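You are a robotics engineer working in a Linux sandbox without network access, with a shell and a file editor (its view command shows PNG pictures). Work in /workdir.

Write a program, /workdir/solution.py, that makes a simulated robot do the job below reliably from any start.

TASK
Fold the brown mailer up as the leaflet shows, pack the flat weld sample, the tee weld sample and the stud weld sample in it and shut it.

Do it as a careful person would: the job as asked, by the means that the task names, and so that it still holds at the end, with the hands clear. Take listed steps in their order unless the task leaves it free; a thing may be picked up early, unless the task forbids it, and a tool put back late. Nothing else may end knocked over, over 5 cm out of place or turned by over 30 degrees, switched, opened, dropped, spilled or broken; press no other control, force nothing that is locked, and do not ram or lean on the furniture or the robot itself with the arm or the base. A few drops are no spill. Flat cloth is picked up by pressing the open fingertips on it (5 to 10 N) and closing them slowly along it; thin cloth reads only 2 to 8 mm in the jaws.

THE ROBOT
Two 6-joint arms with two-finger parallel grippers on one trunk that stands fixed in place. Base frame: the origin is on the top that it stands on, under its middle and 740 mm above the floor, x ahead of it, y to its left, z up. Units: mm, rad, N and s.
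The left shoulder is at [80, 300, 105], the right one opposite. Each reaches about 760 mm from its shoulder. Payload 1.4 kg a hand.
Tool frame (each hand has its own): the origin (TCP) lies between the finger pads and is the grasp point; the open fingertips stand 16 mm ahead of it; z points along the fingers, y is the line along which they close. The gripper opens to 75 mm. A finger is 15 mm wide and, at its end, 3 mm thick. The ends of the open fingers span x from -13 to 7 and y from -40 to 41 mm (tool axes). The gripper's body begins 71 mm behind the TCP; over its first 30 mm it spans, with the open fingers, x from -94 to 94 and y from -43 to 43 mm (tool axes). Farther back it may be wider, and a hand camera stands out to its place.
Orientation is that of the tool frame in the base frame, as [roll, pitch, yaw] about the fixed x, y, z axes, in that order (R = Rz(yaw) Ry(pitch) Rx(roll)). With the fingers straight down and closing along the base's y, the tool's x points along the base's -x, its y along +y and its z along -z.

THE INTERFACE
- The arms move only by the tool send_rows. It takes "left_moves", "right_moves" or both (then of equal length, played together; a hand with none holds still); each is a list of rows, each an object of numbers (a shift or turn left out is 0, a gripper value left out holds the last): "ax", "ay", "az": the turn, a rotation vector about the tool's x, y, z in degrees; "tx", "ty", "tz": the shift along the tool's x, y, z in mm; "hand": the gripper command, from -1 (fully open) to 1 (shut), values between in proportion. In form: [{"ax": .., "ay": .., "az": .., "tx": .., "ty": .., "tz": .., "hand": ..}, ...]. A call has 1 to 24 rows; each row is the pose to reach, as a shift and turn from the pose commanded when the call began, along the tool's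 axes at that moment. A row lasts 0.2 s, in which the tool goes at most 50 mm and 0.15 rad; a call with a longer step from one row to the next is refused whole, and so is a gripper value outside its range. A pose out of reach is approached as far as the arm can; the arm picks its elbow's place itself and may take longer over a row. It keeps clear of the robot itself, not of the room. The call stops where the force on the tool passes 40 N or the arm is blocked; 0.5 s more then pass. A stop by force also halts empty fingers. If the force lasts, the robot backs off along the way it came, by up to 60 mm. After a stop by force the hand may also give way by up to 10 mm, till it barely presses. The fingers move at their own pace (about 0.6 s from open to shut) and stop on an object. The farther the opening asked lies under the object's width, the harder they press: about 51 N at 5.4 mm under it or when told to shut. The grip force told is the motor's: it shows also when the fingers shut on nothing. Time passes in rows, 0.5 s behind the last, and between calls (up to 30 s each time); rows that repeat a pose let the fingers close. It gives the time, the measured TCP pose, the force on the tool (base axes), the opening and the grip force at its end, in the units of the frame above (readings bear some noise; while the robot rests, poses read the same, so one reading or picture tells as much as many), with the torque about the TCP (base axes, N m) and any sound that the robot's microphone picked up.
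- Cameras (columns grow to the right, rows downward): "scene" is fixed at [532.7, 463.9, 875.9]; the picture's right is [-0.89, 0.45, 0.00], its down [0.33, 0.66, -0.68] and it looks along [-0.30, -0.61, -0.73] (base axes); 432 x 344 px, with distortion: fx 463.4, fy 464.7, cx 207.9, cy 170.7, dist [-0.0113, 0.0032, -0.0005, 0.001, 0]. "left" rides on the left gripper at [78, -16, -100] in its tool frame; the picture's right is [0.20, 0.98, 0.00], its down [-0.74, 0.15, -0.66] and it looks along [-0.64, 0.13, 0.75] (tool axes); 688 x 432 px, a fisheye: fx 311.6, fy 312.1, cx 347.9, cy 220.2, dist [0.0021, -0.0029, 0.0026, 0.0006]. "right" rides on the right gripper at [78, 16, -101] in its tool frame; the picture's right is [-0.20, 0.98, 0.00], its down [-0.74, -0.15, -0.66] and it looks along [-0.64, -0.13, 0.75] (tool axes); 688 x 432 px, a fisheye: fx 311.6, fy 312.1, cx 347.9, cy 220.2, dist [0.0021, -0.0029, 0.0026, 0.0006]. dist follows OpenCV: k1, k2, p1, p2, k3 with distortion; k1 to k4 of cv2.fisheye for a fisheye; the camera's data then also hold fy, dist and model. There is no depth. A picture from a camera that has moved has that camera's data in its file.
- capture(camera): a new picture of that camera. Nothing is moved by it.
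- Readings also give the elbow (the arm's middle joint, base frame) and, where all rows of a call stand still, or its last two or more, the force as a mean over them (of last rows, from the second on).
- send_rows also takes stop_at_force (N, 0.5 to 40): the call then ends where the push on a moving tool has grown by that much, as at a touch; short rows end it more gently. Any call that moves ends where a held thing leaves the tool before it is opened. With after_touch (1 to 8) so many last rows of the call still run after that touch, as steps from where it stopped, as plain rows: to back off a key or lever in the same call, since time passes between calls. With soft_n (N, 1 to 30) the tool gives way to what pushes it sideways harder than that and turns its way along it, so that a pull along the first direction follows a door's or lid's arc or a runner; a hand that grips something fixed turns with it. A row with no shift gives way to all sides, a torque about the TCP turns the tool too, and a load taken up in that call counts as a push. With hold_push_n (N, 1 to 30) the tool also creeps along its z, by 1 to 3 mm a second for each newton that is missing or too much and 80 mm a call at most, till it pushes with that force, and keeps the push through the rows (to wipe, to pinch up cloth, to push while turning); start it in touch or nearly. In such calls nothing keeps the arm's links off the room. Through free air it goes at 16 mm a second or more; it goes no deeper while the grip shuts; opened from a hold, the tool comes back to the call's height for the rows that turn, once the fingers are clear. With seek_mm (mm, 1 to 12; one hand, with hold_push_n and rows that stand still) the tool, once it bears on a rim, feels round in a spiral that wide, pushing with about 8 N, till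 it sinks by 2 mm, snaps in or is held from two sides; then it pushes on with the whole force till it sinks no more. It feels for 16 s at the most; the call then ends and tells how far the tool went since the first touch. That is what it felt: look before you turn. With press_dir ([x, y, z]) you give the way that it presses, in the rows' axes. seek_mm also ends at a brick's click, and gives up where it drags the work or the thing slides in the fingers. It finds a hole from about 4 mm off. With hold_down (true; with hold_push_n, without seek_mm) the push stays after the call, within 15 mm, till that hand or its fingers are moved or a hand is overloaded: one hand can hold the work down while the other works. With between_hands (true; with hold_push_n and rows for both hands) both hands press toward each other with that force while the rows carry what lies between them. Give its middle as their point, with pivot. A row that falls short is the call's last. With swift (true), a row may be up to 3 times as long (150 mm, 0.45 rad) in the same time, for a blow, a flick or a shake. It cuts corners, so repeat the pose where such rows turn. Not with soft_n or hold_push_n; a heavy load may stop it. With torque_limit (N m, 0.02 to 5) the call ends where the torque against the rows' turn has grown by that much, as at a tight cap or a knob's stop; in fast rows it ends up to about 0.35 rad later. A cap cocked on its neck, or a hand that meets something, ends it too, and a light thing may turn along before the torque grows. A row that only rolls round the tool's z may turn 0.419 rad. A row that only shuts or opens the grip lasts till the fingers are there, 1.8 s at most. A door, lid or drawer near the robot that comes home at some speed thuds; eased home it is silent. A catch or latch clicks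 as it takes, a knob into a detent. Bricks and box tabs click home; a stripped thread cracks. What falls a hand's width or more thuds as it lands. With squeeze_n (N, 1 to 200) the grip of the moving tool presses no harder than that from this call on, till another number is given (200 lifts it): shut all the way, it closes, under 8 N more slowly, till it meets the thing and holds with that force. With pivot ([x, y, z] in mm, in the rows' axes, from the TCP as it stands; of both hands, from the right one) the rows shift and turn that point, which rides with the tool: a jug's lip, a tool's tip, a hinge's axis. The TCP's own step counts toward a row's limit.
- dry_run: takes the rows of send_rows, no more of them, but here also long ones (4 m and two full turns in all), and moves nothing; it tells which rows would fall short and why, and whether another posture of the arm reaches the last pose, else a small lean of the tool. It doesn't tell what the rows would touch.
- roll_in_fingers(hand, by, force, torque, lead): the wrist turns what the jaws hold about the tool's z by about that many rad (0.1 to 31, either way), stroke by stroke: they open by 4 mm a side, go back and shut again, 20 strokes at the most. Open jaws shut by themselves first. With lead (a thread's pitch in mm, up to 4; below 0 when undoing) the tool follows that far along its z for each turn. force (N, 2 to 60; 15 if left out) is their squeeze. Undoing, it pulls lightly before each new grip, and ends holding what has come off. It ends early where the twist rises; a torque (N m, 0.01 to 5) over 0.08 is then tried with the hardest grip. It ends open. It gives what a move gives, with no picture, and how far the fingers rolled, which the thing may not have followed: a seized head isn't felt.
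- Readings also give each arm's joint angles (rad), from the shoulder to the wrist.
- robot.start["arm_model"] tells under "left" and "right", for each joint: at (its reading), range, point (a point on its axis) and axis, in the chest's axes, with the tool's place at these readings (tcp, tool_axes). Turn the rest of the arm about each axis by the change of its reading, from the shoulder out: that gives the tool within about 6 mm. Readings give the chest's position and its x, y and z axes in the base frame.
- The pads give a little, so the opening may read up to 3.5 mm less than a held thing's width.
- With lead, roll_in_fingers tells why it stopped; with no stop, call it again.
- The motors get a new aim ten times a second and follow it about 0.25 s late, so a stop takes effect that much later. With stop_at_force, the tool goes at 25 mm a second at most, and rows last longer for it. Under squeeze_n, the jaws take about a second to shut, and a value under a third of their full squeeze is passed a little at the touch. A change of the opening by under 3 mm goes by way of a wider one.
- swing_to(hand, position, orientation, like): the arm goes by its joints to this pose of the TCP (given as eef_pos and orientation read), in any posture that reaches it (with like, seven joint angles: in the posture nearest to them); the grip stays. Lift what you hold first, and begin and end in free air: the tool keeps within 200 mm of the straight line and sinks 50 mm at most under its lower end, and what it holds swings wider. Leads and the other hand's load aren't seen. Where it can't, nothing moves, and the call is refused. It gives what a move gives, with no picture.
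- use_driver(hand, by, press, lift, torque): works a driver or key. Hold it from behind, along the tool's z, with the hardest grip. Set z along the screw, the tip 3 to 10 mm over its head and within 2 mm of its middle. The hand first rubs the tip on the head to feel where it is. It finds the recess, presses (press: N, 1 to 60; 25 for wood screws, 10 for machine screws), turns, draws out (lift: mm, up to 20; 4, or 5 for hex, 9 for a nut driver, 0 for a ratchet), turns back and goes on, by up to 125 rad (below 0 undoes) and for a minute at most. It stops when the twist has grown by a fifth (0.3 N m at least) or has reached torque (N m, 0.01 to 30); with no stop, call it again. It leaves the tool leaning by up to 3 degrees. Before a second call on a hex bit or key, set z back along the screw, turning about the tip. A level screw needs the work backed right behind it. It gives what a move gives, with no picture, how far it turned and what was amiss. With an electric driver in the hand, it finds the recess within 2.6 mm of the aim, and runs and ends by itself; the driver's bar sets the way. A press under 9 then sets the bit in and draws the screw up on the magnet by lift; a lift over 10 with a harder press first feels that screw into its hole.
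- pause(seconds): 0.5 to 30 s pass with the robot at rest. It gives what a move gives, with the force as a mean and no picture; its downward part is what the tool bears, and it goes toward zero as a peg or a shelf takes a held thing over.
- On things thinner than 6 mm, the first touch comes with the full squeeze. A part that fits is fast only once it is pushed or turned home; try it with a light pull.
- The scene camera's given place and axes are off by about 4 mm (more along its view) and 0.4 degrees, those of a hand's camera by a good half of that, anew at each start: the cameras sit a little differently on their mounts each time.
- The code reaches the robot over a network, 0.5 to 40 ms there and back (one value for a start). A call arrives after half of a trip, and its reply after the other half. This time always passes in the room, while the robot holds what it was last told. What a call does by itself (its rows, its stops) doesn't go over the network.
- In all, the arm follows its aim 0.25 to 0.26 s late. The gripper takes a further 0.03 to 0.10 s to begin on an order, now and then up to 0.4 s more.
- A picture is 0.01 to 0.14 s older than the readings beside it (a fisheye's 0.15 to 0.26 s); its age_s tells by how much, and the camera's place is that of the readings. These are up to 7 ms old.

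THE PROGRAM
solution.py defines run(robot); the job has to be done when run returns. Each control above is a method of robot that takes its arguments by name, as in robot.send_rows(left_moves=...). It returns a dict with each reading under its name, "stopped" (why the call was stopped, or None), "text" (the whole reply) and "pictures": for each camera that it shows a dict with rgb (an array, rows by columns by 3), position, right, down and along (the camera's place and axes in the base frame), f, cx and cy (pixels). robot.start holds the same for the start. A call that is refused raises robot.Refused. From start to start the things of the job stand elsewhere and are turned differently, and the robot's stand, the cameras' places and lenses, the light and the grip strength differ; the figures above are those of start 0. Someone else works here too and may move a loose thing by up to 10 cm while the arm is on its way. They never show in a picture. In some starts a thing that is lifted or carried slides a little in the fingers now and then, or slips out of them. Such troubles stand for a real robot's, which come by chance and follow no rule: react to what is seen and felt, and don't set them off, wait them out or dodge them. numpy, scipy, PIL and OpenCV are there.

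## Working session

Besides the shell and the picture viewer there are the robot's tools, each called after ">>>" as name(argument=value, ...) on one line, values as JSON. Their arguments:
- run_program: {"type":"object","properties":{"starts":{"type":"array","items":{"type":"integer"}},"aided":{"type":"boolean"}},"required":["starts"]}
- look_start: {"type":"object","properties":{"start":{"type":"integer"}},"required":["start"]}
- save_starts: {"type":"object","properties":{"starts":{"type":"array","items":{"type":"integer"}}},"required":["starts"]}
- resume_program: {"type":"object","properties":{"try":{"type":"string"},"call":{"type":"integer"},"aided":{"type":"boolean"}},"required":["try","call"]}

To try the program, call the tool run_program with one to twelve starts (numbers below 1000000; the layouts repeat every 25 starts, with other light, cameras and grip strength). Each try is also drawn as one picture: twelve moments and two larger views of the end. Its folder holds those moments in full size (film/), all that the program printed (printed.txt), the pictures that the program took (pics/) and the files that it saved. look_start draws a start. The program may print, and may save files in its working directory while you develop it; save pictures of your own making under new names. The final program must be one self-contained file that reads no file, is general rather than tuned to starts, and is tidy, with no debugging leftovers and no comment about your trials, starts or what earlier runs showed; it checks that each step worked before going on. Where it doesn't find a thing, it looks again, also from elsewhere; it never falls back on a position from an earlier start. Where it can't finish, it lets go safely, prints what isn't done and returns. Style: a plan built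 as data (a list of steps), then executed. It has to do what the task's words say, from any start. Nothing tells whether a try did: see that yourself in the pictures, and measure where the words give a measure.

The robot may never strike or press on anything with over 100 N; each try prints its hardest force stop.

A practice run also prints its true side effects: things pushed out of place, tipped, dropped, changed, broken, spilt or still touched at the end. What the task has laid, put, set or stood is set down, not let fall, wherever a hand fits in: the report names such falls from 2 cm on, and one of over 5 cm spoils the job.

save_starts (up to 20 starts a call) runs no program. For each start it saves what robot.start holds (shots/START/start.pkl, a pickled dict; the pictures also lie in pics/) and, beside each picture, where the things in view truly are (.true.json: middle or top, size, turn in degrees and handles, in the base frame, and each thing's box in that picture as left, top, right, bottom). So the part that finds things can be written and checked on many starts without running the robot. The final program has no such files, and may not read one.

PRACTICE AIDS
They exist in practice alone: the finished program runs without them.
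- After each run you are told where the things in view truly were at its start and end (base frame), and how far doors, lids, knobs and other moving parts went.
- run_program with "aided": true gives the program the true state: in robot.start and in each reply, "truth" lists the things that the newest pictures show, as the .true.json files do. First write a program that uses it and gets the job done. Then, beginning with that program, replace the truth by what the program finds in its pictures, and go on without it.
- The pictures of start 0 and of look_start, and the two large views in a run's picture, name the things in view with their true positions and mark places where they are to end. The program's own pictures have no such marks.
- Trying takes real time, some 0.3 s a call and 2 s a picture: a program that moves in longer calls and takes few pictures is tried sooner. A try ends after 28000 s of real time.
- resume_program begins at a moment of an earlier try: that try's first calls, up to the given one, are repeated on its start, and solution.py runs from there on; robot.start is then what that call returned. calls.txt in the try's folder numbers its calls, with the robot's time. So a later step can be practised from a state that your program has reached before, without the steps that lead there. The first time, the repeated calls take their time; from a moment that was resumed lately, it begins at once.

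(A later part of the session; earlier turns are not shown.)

```bash
cd /workdir; cat src/d_rig.py
```

```text
# ---------------------------------------------------------------- moving

ROW_MM, ROW_DEGREES = 42, 7.5
GIVE = 0.12  # mm / N, of the links and pads
NO_PUSH = np.zeros(3)
OVER = 90  # mm, the height at which the fingertips pass over the work


def other(hand):
    return HANDS[hand == "left"]


class Rig:
    """Moves the fingertips to poses in the base frame."""

    def __init__(self, robot):
        self.robot = robot
        self.arms = {hand: Arm(robot.start, hand) for hand in HANDS}
        self.push = dict.fromkeys(HANDS, NO_PUSH)
        self.loaded = dict.fromkeys(HANDS, False)
        self.sounds = []
        self.mailer = Mailer()
        self.random = np.random.default_rng(0)

    def take(self, reply):
        for arm in self.arms.values():
            arm.read(reply)
        self.sounds += re.findall(r"\w+", str(reply.get("heard", "")))
        return reply

    def spheres(self):
        return np.vstack([POLE] + [arm.spheres() for arm in self.arms.values()])

    def send(self, hand, frames, widths=None, **options):
        """Plays tool frames, one a row, with one opening or one for each. Gives why that ended early, or None."""
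        arm = self.arms[hand]
        rows = []
        for before, frame, width in zip([arm.commanded] + frames, frames, np.broadcast_to(widths, len(frames))):
            mm, degrees = apart(before, frame)
            n = int(max(mm / 48, degrees / 8.3)) + 1
            rows += [(between(before, frame, (i + 1) / n), width) for i in range(n)]
        for first in range(0, len(rows), 24):
            moves = []
            for frame, width in rows[first:first + 24]:
                step = inverse(arm.commanded) @ frame
                values = np.r_[step[:3, 3], np.degrees(turn_of(step[:3, :3]))]
                moves.append(dict(zip(("tx", "ty", "tz", "ax", "ay", "az"), values.tolist())))
                if width is not None:
                    moves[-1]["hand"] = float(1 - np.clip(width, 0, 75) / 37.5)
            reply = self.take(self.robot.send_rows(**{hand + "_moves": moves}, **options))
            arm.commanded = frame
            stop = reply["stopped"] or next((str(value) for key, value in reply.items() if "reach" in key), None)
            if reply["stopped"]:
                self.resume(other(hand))
            if stop and "left the tool" in stop and not self.loaded[hand]:
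                arm.commanded = arm.tcp
                done = first + int(re.search(r"row (\d+)", stop).group(1)) - 1
                return self.send(hand, *map(list, zip(*rows[done:])), **options)
            if stop:
                arm.commanded, arm.goal, arm.trim, self.push[hand] = arm.tcp, arm.tip(), np.zeros(6), NO_PUSH
                return stop
        return None

    def resume(self, hand):
        """A stop also ends the other hand's push, so that is taken up again."""
        arm, push = self.arms[hand], self.push[hand]
        arm.commanded, self.push[hand] = arm.tcp, NO_PUSH
        if push.any():
            self.move(hand, [arm.goal], push=push)

    def command(self, hand, tip, push, near):
        """The joint command for the fingertips to be at a pose and push with a force."""
        arm = self.arms[hand]
        q, miss = arm.nearest(shift(*(GIVE * push)) @ tip, near)
        if miss > 15:
            raise Trouble("a pose is out of the %s arm's reach" % hand)
        return arm.within(q + arm.trim + arm.lean_for(q, tip[:3, 3], push))

    def move(self, hand, tips, widths=None, push=NO_PUSH, mm=30, degrees=6, rest=0, **options):
        """Goes in straight lines through poses; the push is reached at the first of them."""
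        arm = self.arms[hand]
        rows, q, push = [], arm.joints, np.asarray(push, float)
        for tip, width in zip(tips, np.broadcast_to(widths, len(tips))):
            distance, angle = apart(arm.goal, tip)
            n = int(max(distance / mm, angle / degrees, np.linalg.norm(push - self.push[hand]) / 7)) + 1
            for part in np.arange(1, n + 1) / n:
                q = self.command(hand, between(arm.goal, tip, part), self.push[hand] * (1 - part) + push * part, q)
                rows.append((arm.chain(q)[0], width))
            arm.goal, self.push[hand] = tip, push
        return self.send(hand, *map(list, zip(*rows, *rows[-1:] * rest)), **options)

    def grip(self, hand, width, squeeze=200):
        """Works the jaws where the hand stands. Gives the opening."""
        arm = self.arms[hand]
        self.send(hand, [arm.commanded] * 2, width, squeeze_n=squeeze)
        return arm.width

    def settle(self, hand, mm=2):
        """Leads the command until the soft joints have the fingertips at their goal."""
        arm = self.arms[hand]
        for _ in range(3):
            error = arm.nearest(arm.goal, arm.joints)[0] - arm.joints
            if max(apart(arm.tip(), arm.tip(arm.joints + error))) < mm:
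                break
            arm.trim = np.clip(arm.trim + 0.75 * error, -0.08, 0.08)
            self.move(hand, [arm.goal], push=self.push[hand], rest=1)

    def rise(self, hand, height, width=None):
        """Straight up till the fingertips have that height."""
        arm = self.arms[hand]
        if self.push[hand].any():
            self.move(hand, [shift(z=8) @ arm.goal])
        arm.trim = np.zeros(6)
        if arm.goal[2, 3] < height - 8:
            self.move(hand, [shift(z=height - arm.goal[2, 3]) @ arm.goal], width)

    def margin(self, hand, q, width, others=POLE, touched=()):
        """The room left in a posture: to other things, to the arm's own root, to the table and to the mailer."""
        spheres = self.arms[hand].spheres(q, width)
        return min(clearance(spheres, others), clearance(spheres[:-13], spheres[-5:]) - 15,
                   10 + min(z - radius for _, _, z, radius in spheres[:-1] if radius > 14),
                   *self.mailer.distances(spheres, touched).values())

    def route(self, hand, last, over, width):
        """Joint angles, one set a row, on a clear way to a posture that keeps the fingertips above a height."""
        arm = self.arms[hand]
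        first = arm.solve(arm.commanded, arm.joints)[0]
        middle = (first + last) / 2
        others = np.vstack([POLE, self.arms[other(hand)].spheres()])
        floor = min(over, arm.tip(first)[2, 3], arm.tip(last)[2, 3])
        outward = unit((arm.tip(middle)[:3, 3] - arm.points[0]) * (1, 1, 0))
        detours = [way * out + UP * up for out, up in ((0, 30), (60, 30), (120, 30), (0, 90), (-60, 30))
                   for way in (outward, np.array([1.0, 0, 0]))]
        vias = [middle] + [arm.nearest(shift(*detour) @ arm.tip(middle), middle)[0] for detour in detours[1:]]
        vias += [np.r_[middle[0], arm.home[1:5], middle[5]]]
        vias += list(arm.within(middle + self.random.normal(0, (0.3, 0.3, 0.4, 0.4, 0.4, 0.6), (80, 6))))

        def margin(q):
            return min(self.margin(hand, q, width, others), arm.tip(q)[2, 3] - floor + 35)

        enough, tried = min(22, margin(first), margin(last)) - 2, []
        for via in vias:
            if tried and margin(via) < max(room for room, _ in tried):
                continue
            way = []
            for a, b in ((first, via), (via, last)):
                tips = [arm.tip(q) for q in np.linspace(a, b, 5)]
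                mm, degrees = 4 * np.max(list(map(apart, tips, tips[1:])), 0)
                way += list(np.linspace(a, b, int(max(mm / ROW_MM, degrees / ROW_DEGREES)) + 2)[1:])
            tried.append((min(map(margin, way)), way))
            if tried[-1][0] > enough:
                break
        return max(tried, key=lambda pair: pair[0])[1]

    def travel(self, hand, tip, width=None, over=OVER, push=NO_PUSH):
        """Goes by the joints to a pose, with the fingertips kept above the work on the way."""
        arm = self.arms[hand]
        for extra in (0, 30, 60):
            self.rise(hand, over + extra)
            arm.trim, self.push[hand] = np.zeros(6), NO_PUSH
            last = arm.nearest(shift(z=max(0, over - tip[2, 3])) @ tip, arm.readings_for(tip)[0])[0]
            way = self.route(hand, last, over + extra, max(arm.width, width or 0))
            arm.goal = arm.tip(last)
            stop = self.send(hand, [arm.chain(q)[0] for q in way], width, squeeze_n=200)
            if not stop or apart(arm.tip(), arm.tip(last))[0] < 25:
                break
        else:
            raise Trouble("the %s hand was stopped on its way: %s" % (hand, stop))
        if apart(arm.goal, tip)[0] > 1 or push.any():
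            self.move(hand, [tip], push=push)

    def make_way(self, hand, tips, swept=POLE[:0]):
        """Swings the other arm aside, as far as these poses and further swept spheres need it."""
        arm, idle = self.arms[hand], self.arms[other(hand)]
        needed = [arm.within(arm.readings_for(tip)[0]) for tip in tips]
        needed += [arm.joints + (needed[0] - arm.joints) * part for part in (0.33, 0.67)]
        taken = np.vstack([arm.spheres(q, 75) for q in needed] + [swept])
        if clearance(idle.spheres()[:-5], taken) > 70 or self.push[idle.name].any():
            return
        for degrees in range(5, 90, 16):
            out = apply(turn(UP, -degrees * idle.side), (1, 0, 0))
            aside = pose(idle.points[0] * (1, 1, 0) + 270 * out + 140 * UP, 0.2 * out - UP, -out)
            if clearance(idle.spheres(idle.readings_for(aside)[0])[:-5], taken) > 80:
                break
        self.travel(idle.name, aside, over=130)

    def wait(self, seconds):
        self.take(self.robot.pause(seconds=seconds))

    def room(self, hand, tips, touched=HINGES, width=20):
        """How well an arm can take these poses: the least margin of its joints (rad / 100) and to obstacles (mm)."""
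        arm, least, before = self.arms[hand], np.inf, None
        fixed = np.vstack([POLE, [(*self.arms[other(hand)].points[0][:2], z, 72) for z in (50, 110, 170)]])
        for tip in tips:
            q, room = arm.readings_for(tip)
            if room < -0.3 or before is not None and np.abs(q - before).max() > 2.6:
                return -99
            least, before = min(least, 100 * room + 4, self.margin(hand, q, width, fixed, touched)), q
        return least

    def choose(self, ways, hands=HANDS, touched=HINGES, width=20):
        """From ways, which map keys to poses, the better ones first: a hand, a key and the hand's way round."""
        tried = []
        for key, tips in ways.items():
            tried += [(self.room(hand, [tip @ flip for tip in tips], touched, width), hand, key, flip)
                      for hand in hands for flip in (np.eye(4), HALF_TURN)]
            room, *best = max(tried, key=lambda option: option[0])
            if room > 12:
                break
        if room < -8:
            raise Trouble("neither arm has room for this step")
        return best
```

```bash
cd /workdir; cat src/g_job.py
```

```text
# ---------------------------------------------------------------- folding

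ALONG = np.array([0.0, 1.0, 0.0])
# name: (creases, length, how far inside the crease the card is pinned, where along it that may be, the hand's lean)
FLAPS = {"front": (["front"], 61, 11, (25, -25, 50, -50), 0)}
for side, sign in (("+", 1), ("-", -1)):
    FLAPS |= {"back ear" + side: (["back ear" + side], 48, 12, (-5 * sign, -sign), 0),
              "inner" + side: (["top" + side, "inner" + side], 59.3, 2, [32 * sign], -16 * sign)}
SAMPLES = {"flat": (30, 4), "tee": (10, 1), "stud": (13, 1)}


def astride(crease, at, tilt, width, inside):
    """The inner fingertip on the parent panel by a crease, the jaws spanning the flap, tilted over it."""
    return crease @ shift(-inside, at, CARD / 2) @ fold(tilt) @ pose((width / 2, 0, 0), -UP, ALONG)


def clasp(crease, at, angle, radius):
    """The jaws about a flap, pointing at its crease."""
    return crease @ shift(0, at, 0) @ fold(angle) @ pose((radius, 0, 0), (-1, 0, 0), ALONG)


def path(here, goal):
    """Frames on the way from one place on the table to another."""
    way = np.r_[np.subtract(goal, here)[:2], wrap(goal[2] - here[2])]
    return [planar(*(here + way * part)) for part in np.linspace(0, 1, 7)]


def on_ridge(mailer, side, outer, top, inner, tilt):
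    """The closed fingertips flat on the crease above a side's inner wall, the hand tilted outward."""
    sign = int(side + "1")
    wall = mailer.but({"outer" + side: outer, "top" + side: top, "inner" + side: inner}).flap("inner" + side)
    out, _, up = (mailer.crease("outer" + side) @ fold(-tilt) @ turn((1, 0, 0), 5 * sign))[:3, :3].T
    return pose(apply(wall, (6.5, -8 * sign, -CARD / 2)) + 5.5 * out, -up, -out)


def over_side(mailer, side, outer, bend, depth=34):
    """The jaws over a side whose two walls are bent against each other, leaning clear of the lid; and their opening."""
    wall = mailer.but({"outer" + side: outer, "top" + side: bend / 2, "inner" + side: bend / 2}).flap("inner" + side)
    tilt = 90 - max(bend, 90) / 2
    out, _, up = (mailer.crease("outer" + side) @ fold(-tilt))[:3, :3].T
    finger, width = apply(wall, (depth, (depth / 2 - 23) * int(side + "1"), -CARD / 2)), 9 + 2 * depth * sind(tilt)
    return pose(finger + out * width / 2, -up, -mailer.frame[:3, 1]) @ turn(ALONG, -33), width


def curl(crease, angle, radius, lean, facing):
    """One fingertip pushes a flap round while the other finger backs its parent panel; and the jaws' opening."""
    x, _, z = apply(fold(angle), (radius, 0, -CARD / 2))
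    pad = z - np.clip((90 - angle) / 10, 0, 3)
    width = (radius if angle < 90 else pad) + CARD
    point = (x + 5.5 * abs(sind(lean)), 0, pad - width / 2)
    return crease @ pose(point, (-cosd(lean), sind(lean), 0), facing * np.sign(lean) * ALONG), width


def lower_lid(mailer, sign, lid, reach):
    """The jaws over the lid's front crease, with the tuck flap bent back to clear the front wall; and their opening."""
    mailer = mailer.but({"back": 90, "lid": lid, "tuck": 113})
    _, front, z = apply(inverse(mailer.frame) @ mailer.flap("tuck"), (reach, 0, -CARD / 2))
    _, y, top = apply(inverse(mailer.frame) @ mailer.crease("tuck"), (0, 0, -CARD / 2))
    back, out = y + (top - z) * sind(lid) / cosd(lid), np.array([sign, 0.0, 0.0])
    return mailer.frame @ pose(20 * out + (0, (front + back) / 2, z + 2.7), -UP * cosd(30) - out * sind(30), -out), back - front


class Job:
    def __init__(self, robot):
        self.rig = Rig(robot)
        self.eyes = Eyes(self.rig)
        self.eyes.state[PART["place"]] = 300, 0, 0

    @property
    def mailer(self):
        return self.eyes.mailer

    def see(self, hand):
        """Looks at the mailer from where a hand stands, else from higher up, else with the fixed camera."""
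        if self.eyes.look(hand):
            return
        self.rig.rise(hand, self.rig.arms[hand].goal[2, 3] + 50)
        self.eyes.disturb(10, 4)
        if not self.eyes.look(hand):
            raise Trouble("the mailer isn't where it was")

    def find_mailer(self):
        eyes = self.eyes
        for hand in HANDS:
            eyes.see_fingers(View(self.rig.robot.start["pictures"][hand]), hand)
        if not eyes.locate(eyes.take("scene"), "scene", 480, 180):
            raise Trouble("the mailer isn't to be seen")

    def survey(self, hand):
        """Looks at the mailer from several sides, which shows how far the arm's readings are off."""
        rig, base = self.rig, self.rig.arms[hand].points[0] * (1, 1, 0)
        for roll, tilt, back in ((0, 8, 70), (80, 12, 60), (0, 35, 200), (-80, 12, 60)):
            aim = apply(self.mailer.frame, (0, 40, 0))
            ahead = unit(aim - base)
            facing = apply(turn(UP, roll), ahead)
            away = aim - back * facing - base
            reaches = sorted(range(220, 500, 40), key=lambda reach: abs(reach - np.linalg.norm(away)))
            tips = (pose(base + unit(away) * reach + 130 * UP, ahead * sind(lean) - UP * cosd(lean), -facing)
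                    for reach in reaches for lean in (tilt, tilt + 12))
            tip = next((tip for tip in tips if rig.room(hand, [tip], width=75) > 12), None)
            if tip is not None:
                rig.make_way(hand, [tip])
                rig.travel(hand, tip, 75, over=120)
                self.eyes.look(hand)

    def drag(self, goal, slack=12):
        """Takes the mailer to a place by its front wall."""
        rig, here = self.rig, self.mailer.place
        way = np.r_[np.subtract(goal, here)[:2], wrap(goal[2] - here[2])]
        if np.hypot(*way[:2]) < slack and abs(way[2]) < slack / 3:
            return False
        if abs(way[2]) > 115:
            return self.drag(here + way / 2) and self.drag(goal, slack)
        places = path(here, goal)
        holds = {at: clasp(CREASE["front"], at, 90, 38) for at in (25, -25, 48, -48)}
        hand, at, flip = rig.choose({at: [place @ hold for place in places] for at, hold in holds.items()})
        rig.make_way(hand, [place @ holds[at] @ flip for place in places], self.swept(places))
        rig.travel(hand, shift(z=50) @ places[0] @ holds[at] @ flip, 60)
        self.see(hand)
        radius = self.grab(hand, self.mailer.crease("front") @ shift(y=at), flip, self.mailer.angles["front"], 61)
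        if not 1 < rig.arms[hand].width < 4.5:
            raise Trouble("the %s hand has missed the front wall" % hand)
        hold = clasp(CREASE["front"], at, 90, radius) @ flip
        before = rig.arms[hand].tip()
        rig.move(hand, [shift(z=2) @ place @ hold for place in places[1:]] + [places[-1] @ hold], mm=22, degrees=5,
                 rest=1)
        self.eyes.carried(rig.arms[hand].tip() @ inverse(before))
        self.eyes.tell_arms()
        rig.grip(hand, 50)
        rig.rise(hand, 90)
        return True

    def raise_flap(self, name, wanted, place=None, hands=HANDS):
        """Prises a flat flap up with one hand and creases it, so that it stands by itself."""
        rig, (names, length, inside, spots, lean) = self.rig, FLAPS[name]
        ends, hand = (151, 143, 132, 120) if wanted > 32 else (90,), None

        def bent():
            return sum(self.mailer.angles[n] for n in names)

        for attempt in range(8):
            if bent() > wanted:
                return
            if place and self.drag(place, 22) or not hand:
                crease = self.mailer.crease(name)
                ways = {(at, end): [tip @ turn(ALONG, lean) for tip in (
                    astride(crease, at, -3, 75, inside), astride(crease, at, 46, 55, inside),
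                    clasp(crease, at, 90, length - 20), clasp(crease, at, end, length - 20))]
                    for end in ends if end > wanted + 55 for at in spots}
                hand, (at, end), flip = rig.choose(ways, hands, names)
                rig.make_way(hand, [tip @ flip for tip in ways[at, end]])
                flip = turn(ALONG, lean) @ flip
                rig.travel(hand, shift(z=70) @ astride(crease, at, 0, 75, 10) @ flip, 75)
                self.see(hand)
            crease = self.mailer.but(dict.fromkeys(names, 0)).crease(name) @ shift(y=at)
            if bent() < 32:
                guess = self.prise(hand, crease, flip, bent(), length, inside)
                self.eyes.loosen(names[:-1], 3)
            else:
                guess = self.overfold(hand, crease, flip, bent(), length, end)
            self.eyes.expect(name, guess, 8 if guess < 60 else 14)
            if name == "front" and guess > 70:
                for ear in ("front ear+", "front ear-"):
                    self.eyes.expect(ear, -12, 5)
            self.eyes.disturb(5, 1.5)
            rig.move(hand, [shift(z=45 + 0.5 * guess) @ astride(crease, 0, 0, 75, 5) @ flip], 75)
            self.see(hand)
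        raise Trouble("the %s doesn't stay up" % name)

    def prise(self, hand, crease, flip, angle, length, inside):
        """One finger pins the card by the crease and the other lifts the flap's edge. Gives the likely set."""
        rig, arm, down = self.rig, self.rig.arms[hand], -19 * UP
        reach = length * cosd(angle)
        inside = min(inside, 69.5 - reach)
        opening = min(75, reach + inside + 7)

        def at(tilt, width):
            return astride(crease, 0, tilt, width, inside) @ flip

        rig.move(hand, [shift(z=10 + length * sind(angle)) @ at(-3, opening)], opening, rest=1)
        rig.settle(hand)
        rig.move(hand, [shift(z=3) @ at(-3, opening)], mm=8)
        rig.move(hand, [at(-3, opening)], push=down, mm=4, rest=1)
        shut = reach - 18
        rig.grip(hand, shut, 14 if angle < 12 else 10)
        for tilt in (20, 33, 46) if angle < 12 else (25, 46):
            rig.move(hand, [at(tilt, arm.width)], push=down, degrees=3)
            if arm.width < shut + 4:
                break
        else:
            rig.wait(6)
        rig.move(hand, [arm.goal], push=0.4 * down)
        widths = np.linspace(arm.width, 75, int((75 - arm.width) / 4) + 2)[1:]
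        rig.move(hand, [at(tilt, width) for width in widths], widths, push=0.4 * down, rest=1, squeeze_n=200)
        rig.move(hand, [shift(z=15) @ at(tilt, 75)])
        return 0.6 * (angle + tilt) - 3

    def grab(self, hand, crease, flip, angle, length):
        """Closes the rising jaws on a slanting flap's end, which stands it up. Gives the radius of the grip."""
        rig, arm, angle = self.rig, self.rig.arms[hand], min(angle, 88)

        def at(slant, overlap):
            tip = length * sind(slant) - overlap
            middle = (tip * cosd(slant) / sind(slant) + length * cosd(slant)) / 2
            return crease @ pose((middle, 0, tip), -UP, ALONG) @ flip

        height = max(4, length * sind(angle) - 22)
        slants = np.linspace(angle, 90, 60)
        spans = 2.5 + (length * sind(slants) - height) * cosd(slants) / sind(slants)
        overlap = length * sind(angle) - height
        rig.move(hand, [shift(z=overlap + 8) @ at(angle, overlap), at(angle, overlap)],
                 np.clip(spans[0] + 24, 42, 75), rest=1)
        width = rig.grip(hand, max(0, spans[0] - 9), 9)
        slant = slants[np.abs(spans - width).argmin()]
        overlap = min(26, length * sind(slant) - height)
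        widths = np.linspace(max(width, 3), 3, int(width / 3.5) + 2)[1:]
        tips = [at(np.degrees(np.arctan2(overlap, width - 3)), overlap) for width in widths]
        rig.move(hand, tips, np.maximum(widths - 5, 0), mm=8, squeeze_n=16)
        for _ in range(3):
            if not 3.4 < rig.grip(hand, 0) < 12:
                break
            rig.move(hand, [shift(z=3) @ arm.goal], rest=1)
            overlap -= 3
        return length - overlap

    def overfold(self, hand, crease, flip, angle, length, end):
        """Folds a flap far over between the jaws and holds it till its crease has set. Gives the likely set."""
        rig = self.rig
        radius = self.grab(hand, crease, flip, angle, length)
        caught = 1.2 < rig.arms[hand].width < 3.9
        if caught:
            arc = [clasp(crease, 0, a, radius) @ flip for a in np.linspace(90, end, 5)]
            rig.move(hand, arc[1:], degrees=5.1)
            rig.wait(14)
            rig.move(hand, arc[-2::-1], degrees=7.7)
        rig.grip(hand, 50)
        rig.rise(hand, length + 15)
        return 0.58 * end if caught else angle + 5

    def pin(self, hand, side):
        """Holds the mailer down with a hand's closed fingertips on a flat side."""
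        rig, out, width = self.rig, np.array([int(side + "1"), 0.0, 0.0]), 0
        spot = pose(128 * out + (0, 20, CARD + 2), -UP * cosd(28) - out * sind(28), out)
        rig.rise(other(hand), OVER)
        rig.make_way(hand, [self.mailer.frame @ spot])
        rig.travel(hand, shift(z=90) @ self.mailer.frame @ spot, width)
        self.see(hand)
        rig.move(hand, [shift(z=14) @ self.mailer.frame @ spot], rest=1)
        rig.settle(hand)
        rig.move(hand, [shift(z=3) @ self.mailer.frame @ spot], mm=8)
        rig.move(hand, [self.mailer.frame @ spot], push=-22 * UP, mm=4, rest=1)

    def unpin(self, hand):
        rig = self.rig
        if rig.arms[hand].width > 1:
            rig.move(hand, [rig.arms[hand].goal])
            rig.grip(hand, 30)
            rig.move(hand, [rig.arms[hand].goal @ shift(z=-55)])
        rig.rise(hand, OVER)
        self.eyes.disturb()

    def take_hold(self, hand, hold, width, name):
        """Comes in along the fingers and grips a panel, at a pose that is worked out anew after a look."""
        rig = self.rig
        rig.make_way(hand, [hold()])
        rig.travel(hand, hold() @ shift(z=-60), width)
        self.see(hand)
        rig.move(hand, [hold() @ shift(z=-32)], rest=1)
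        rig.settle(hand)
        rig.move(hand, [hold()], mm=16, rest=1)
        if not 1 < rig.grip(hand, 0) < 6:
            raise Trouble("the %s hand has missed the %s" % (hand, name))

    def ear_hold(self, wall, side, lean, facing, angles):
        """The jaws about an ear, leaning away from its wall."""
        mailer = self.mailer.but(angles)
        ear, up = mailer.flap(wall + " ear" + side), mailer.flap(wall)[:3, 0]
        out = ear[:3, 0]
        point = ear[:3, 3] + (27 * out if wall == "back" else 31 * out + 9 * up)
        return pose(point, -up * cosd(lean) - out * sind(lean), facing * out)

    def fold_ear(self, hand, side):
        """Grips a front ear from above and turns it in far enough to stay square to its wall."""
        rig, name = self.rig, "front ear" + side

        def hold(angle=None):
            return self.ear_hold("front", side, 22, 1, {name: max(0, self.mailer.angles[name]) if angle is None else angle})

        self.take_hold(hand, hold, 50, name)
        rig.move(hand, [hold(angle) for angle in np.linspace(max(0, self.mailer.angles[name]), 153, 10)[1:]], degrees=7.7)
        rig.wait(14)
        rig.move(hand, [hold(angle) for angle in np.linspace(153, 92, 5)[1:]], degrees=7.7, rest=1)
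        rig.grip(hand, 24)
        self.eyes.expect(name, 88)
        self.eyes.loosen(["front"], 2)
        self.eyes.disturb(2, 1)
        rig.rise(hand, 110)
        self.see(hand)

    def hold_back(self, hand, side):
        """Stands the back wall up by an ear and holds the mailer down with it."""
        rig, name = self.rig, "back ear" + side

        def hold(*angles):
            return self.ear_hold("back", side, 45, 1, dict(zip(("back", name), angles)))

        rig.make_way(hand, [hold(angle, 88) for angle in (0, 45, 90)])
        self.take_hold(hand, hold, 40, name)
        rig.move(hand, [hold(angle, 88) for angle in np.linspace(self.mailer.angles["back"], 90, 8)[1:]], push=-6 * UP,
                 degrees=5)
        rig.move(hand, [hold(90, 76)], push=-16 * UP, rest=1)
        self.eyes.expect("back", 89, 3)
        self.eyes.expect(name, 77, 3)
        self.eyes.disturb(4, 3)
        self.eyes.tell_arms()

    def side_at(self, side, outer, inner):
        """The inner wall's frame, for the outer wall's angle and the fold between the two."""
        return self.mailer.but({"outer" + side: outer, "top" + side: 0, "inner" + side: inner}).flap("inner" + side)

    def hoist(self, hand, side):
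        """Grips a side's raised edge and stands the outer wall against the ears."""
        rig, name, at = self.rig, "inner" + side, -10 * int(side + "1")
        flip = turn(UP, 180 * (side == "+")) @ turn(ALONG, -28)
        names, length = FLAPS[name][:2]
        rig.travel(hand, shift(z=80) @ astride(self.mailer.crease("top" + side), at, 0, 75, 0) @ flip, 75)
        self.see(hand)
        rig.settle(hand)
        angle = sum(self.mailer.angles[n] for n in names)
        crease = self.mailer.but(dict.fromkeys(names, 0)).crease(name) @ shift(y=at)
        grip = clasp(np.eye(4), at, 0, self.grab(hand, crease, flip, angle, length)) @ flip
        if 1.2 < rig.arms[hand].width < 3.9:
            inward = -crease[:3, 0]
            rig.move(hand, [self.side_at(side, a, 90 - 1.08 * a) @ grip for a in (15, 30, 50, 65, 78)],
                     push=2 * inward, mm=12)
            rig.wait(6)
            rig.move(hand, [self.side_at(side, a, 90 - 1.08 * a) @ grip for a in (63, 48)], mm=15)
            self.eyes.expect("outer" + side, 43)
        self.eyes.expect(name, 36, 7)
        self.eyes.disturb(2, 2)
        rig.grip(hand, 50)
        rig.move(hand, [rig.arms[hand].goal @ shift(z=-50)])
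        self.see(hand)

    def press_ridge(self, hand, side):
        """Pushes a side upright with the closed fingertips and bears down on it, which folds its narrow top."""
        rig, mailer = self.rig, self.mailer
        out = mailer.crease("outer" + side)[:3, 0]
        outer, top, inner = (mailer.angles[name + side] for name in ("outer", "top", "inner"))
        rig.travel(hand, shift(*(22 * out)) @ on_ridge(mailer, side, outer, top, inner, 38), 0, over=135)
        rig.settle(hand)
        rig.move(hand, [on_ridge(mailer, side, a, top, inner, 38) for a in np.linspace(outer, 90, 5)], mm=10, rest=1)
        rig.settle(hand)
        for top, tilt, down, inward in ((2, 30, 6, 2), (7, 24, 12, 5), (25, 20, 16, 7), (45, 16, 16, 7),
                                        (65, 12, 14, 5), (85, 9, 14, 3)):
            tip = on_ridge(mailer, side, 90, top, 90 - tilt - top, tilt)
            rig.move(hand, [tip], push=-inward * out - down * UP, degrees=4, rest=1)
        rig.wait(8)
        rig.move(hand, [shift(z=10) @ tip, shift(*(30 * out + 60 * UP)) @ tip])
        self.eyes.expect("outer" + side, 52, 5)
        self.eyes.loosen(["back ear" + side, "front ear" + side], 3)
        self.eyes.expect("top" + side, 46, 6)
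        self.eyes.loosen(["inner" + side], 5)
        self.eyes.disturb(2, 1)
        self.see(hand)

    def roll_in(self, hand, side):
        """Closes the jaws over a side, which rolls its inner wall in, and strokes it down till its tab clicks home."""
        rig, mailer = self.rig, self.mailer
        out = mailer.crease("outer" + side)[:3, 0]
        outer, bend = mailer.angles["outer" + side], mailer.angles["top" + side] + mailer.angles["inner" + side]
        lifting = [over_side(mailer, side, *angles) for angles in np.linspace((outer, bend), (89, 92), 3)]
        rig.travel(hand, shift(*(12 * out + 15 * UP)) @ lifting[0][0], lifting[0][1], over=135)
        rig.settle(hand)
        closing = [over_side(mailer, side, 90, bend, np.interp(bend, (125, 160), (34, 50)))
                   for bend in np.linspace(98, 180, 13)]
        rig.sounds.clear()
        rig.move(hand, *zip(*lifting), mm=10, rest=1)
        rig.move(hand, *zip(*closing), rest=1)
        high = over_side(mailer, side, 90, 180, 38)[0]
        for squeeze in (4, 6, 9):
            rig.grip(hand, 0)
            rig.grip(hand, 13)
            rig.move(hand, [high], rest=1)
            rig.grip(hand, 0, squeeze)
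            rig.move(hand, [shift(z=-1) @ high, shift(z=-7) @ high], push=-1.2 * squeeze * UP, mm=2, rest=2)
            rig.move(hand, [rig.arms[hand].goal])
            if "click" in rig.sounds:
                break
            rig.move(hand, [closing[-1][0]], 16)
        rig.grip(hand, 0)
        for name, angle in (("outer", 90), ("top", 82), ("inner", 98)):
            self.eyes.expect(name + side, angle, 2)
        self.eyes.disturb(3, 2)

    def shift_held(self, hand, goal):
        """Takes the mailer to a place by the side that a hand holds, and holds it down there."""
        rig, arm, here = self.rig, self.rig.arms[hand], self.mailer.place
        self.eyes.look(hand)
        places = path(here, goal)
        hold = inverse(places[0]) @ arm.goal
        rig.make_way(hand, [place @ hold for place in places], self.swept(places))
        before = arm.tip()
        rig.move(hand, [shift(z=1.5) @ place @ hold for place in places], mm=22, degrees=5)
        rig.move(hand, [places[-1] @ hold], push=-14 * UP, rest=1)
        self.eyes.carried(arm.tip() @ inverse(before), 2, 1)
        self.eyes.tell_arms()

    def swept(self, places):
        """The points that the mailer's tall parts pass, as spheres."""
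        tall = apply(inverse(self.mailer.frame), [point for point in outline(self.mailer) if point[2] > 40])[::4]
        return np.vstack([np.c_[apply(place, tall), np.zeros(len(tall))] for place in places])
```

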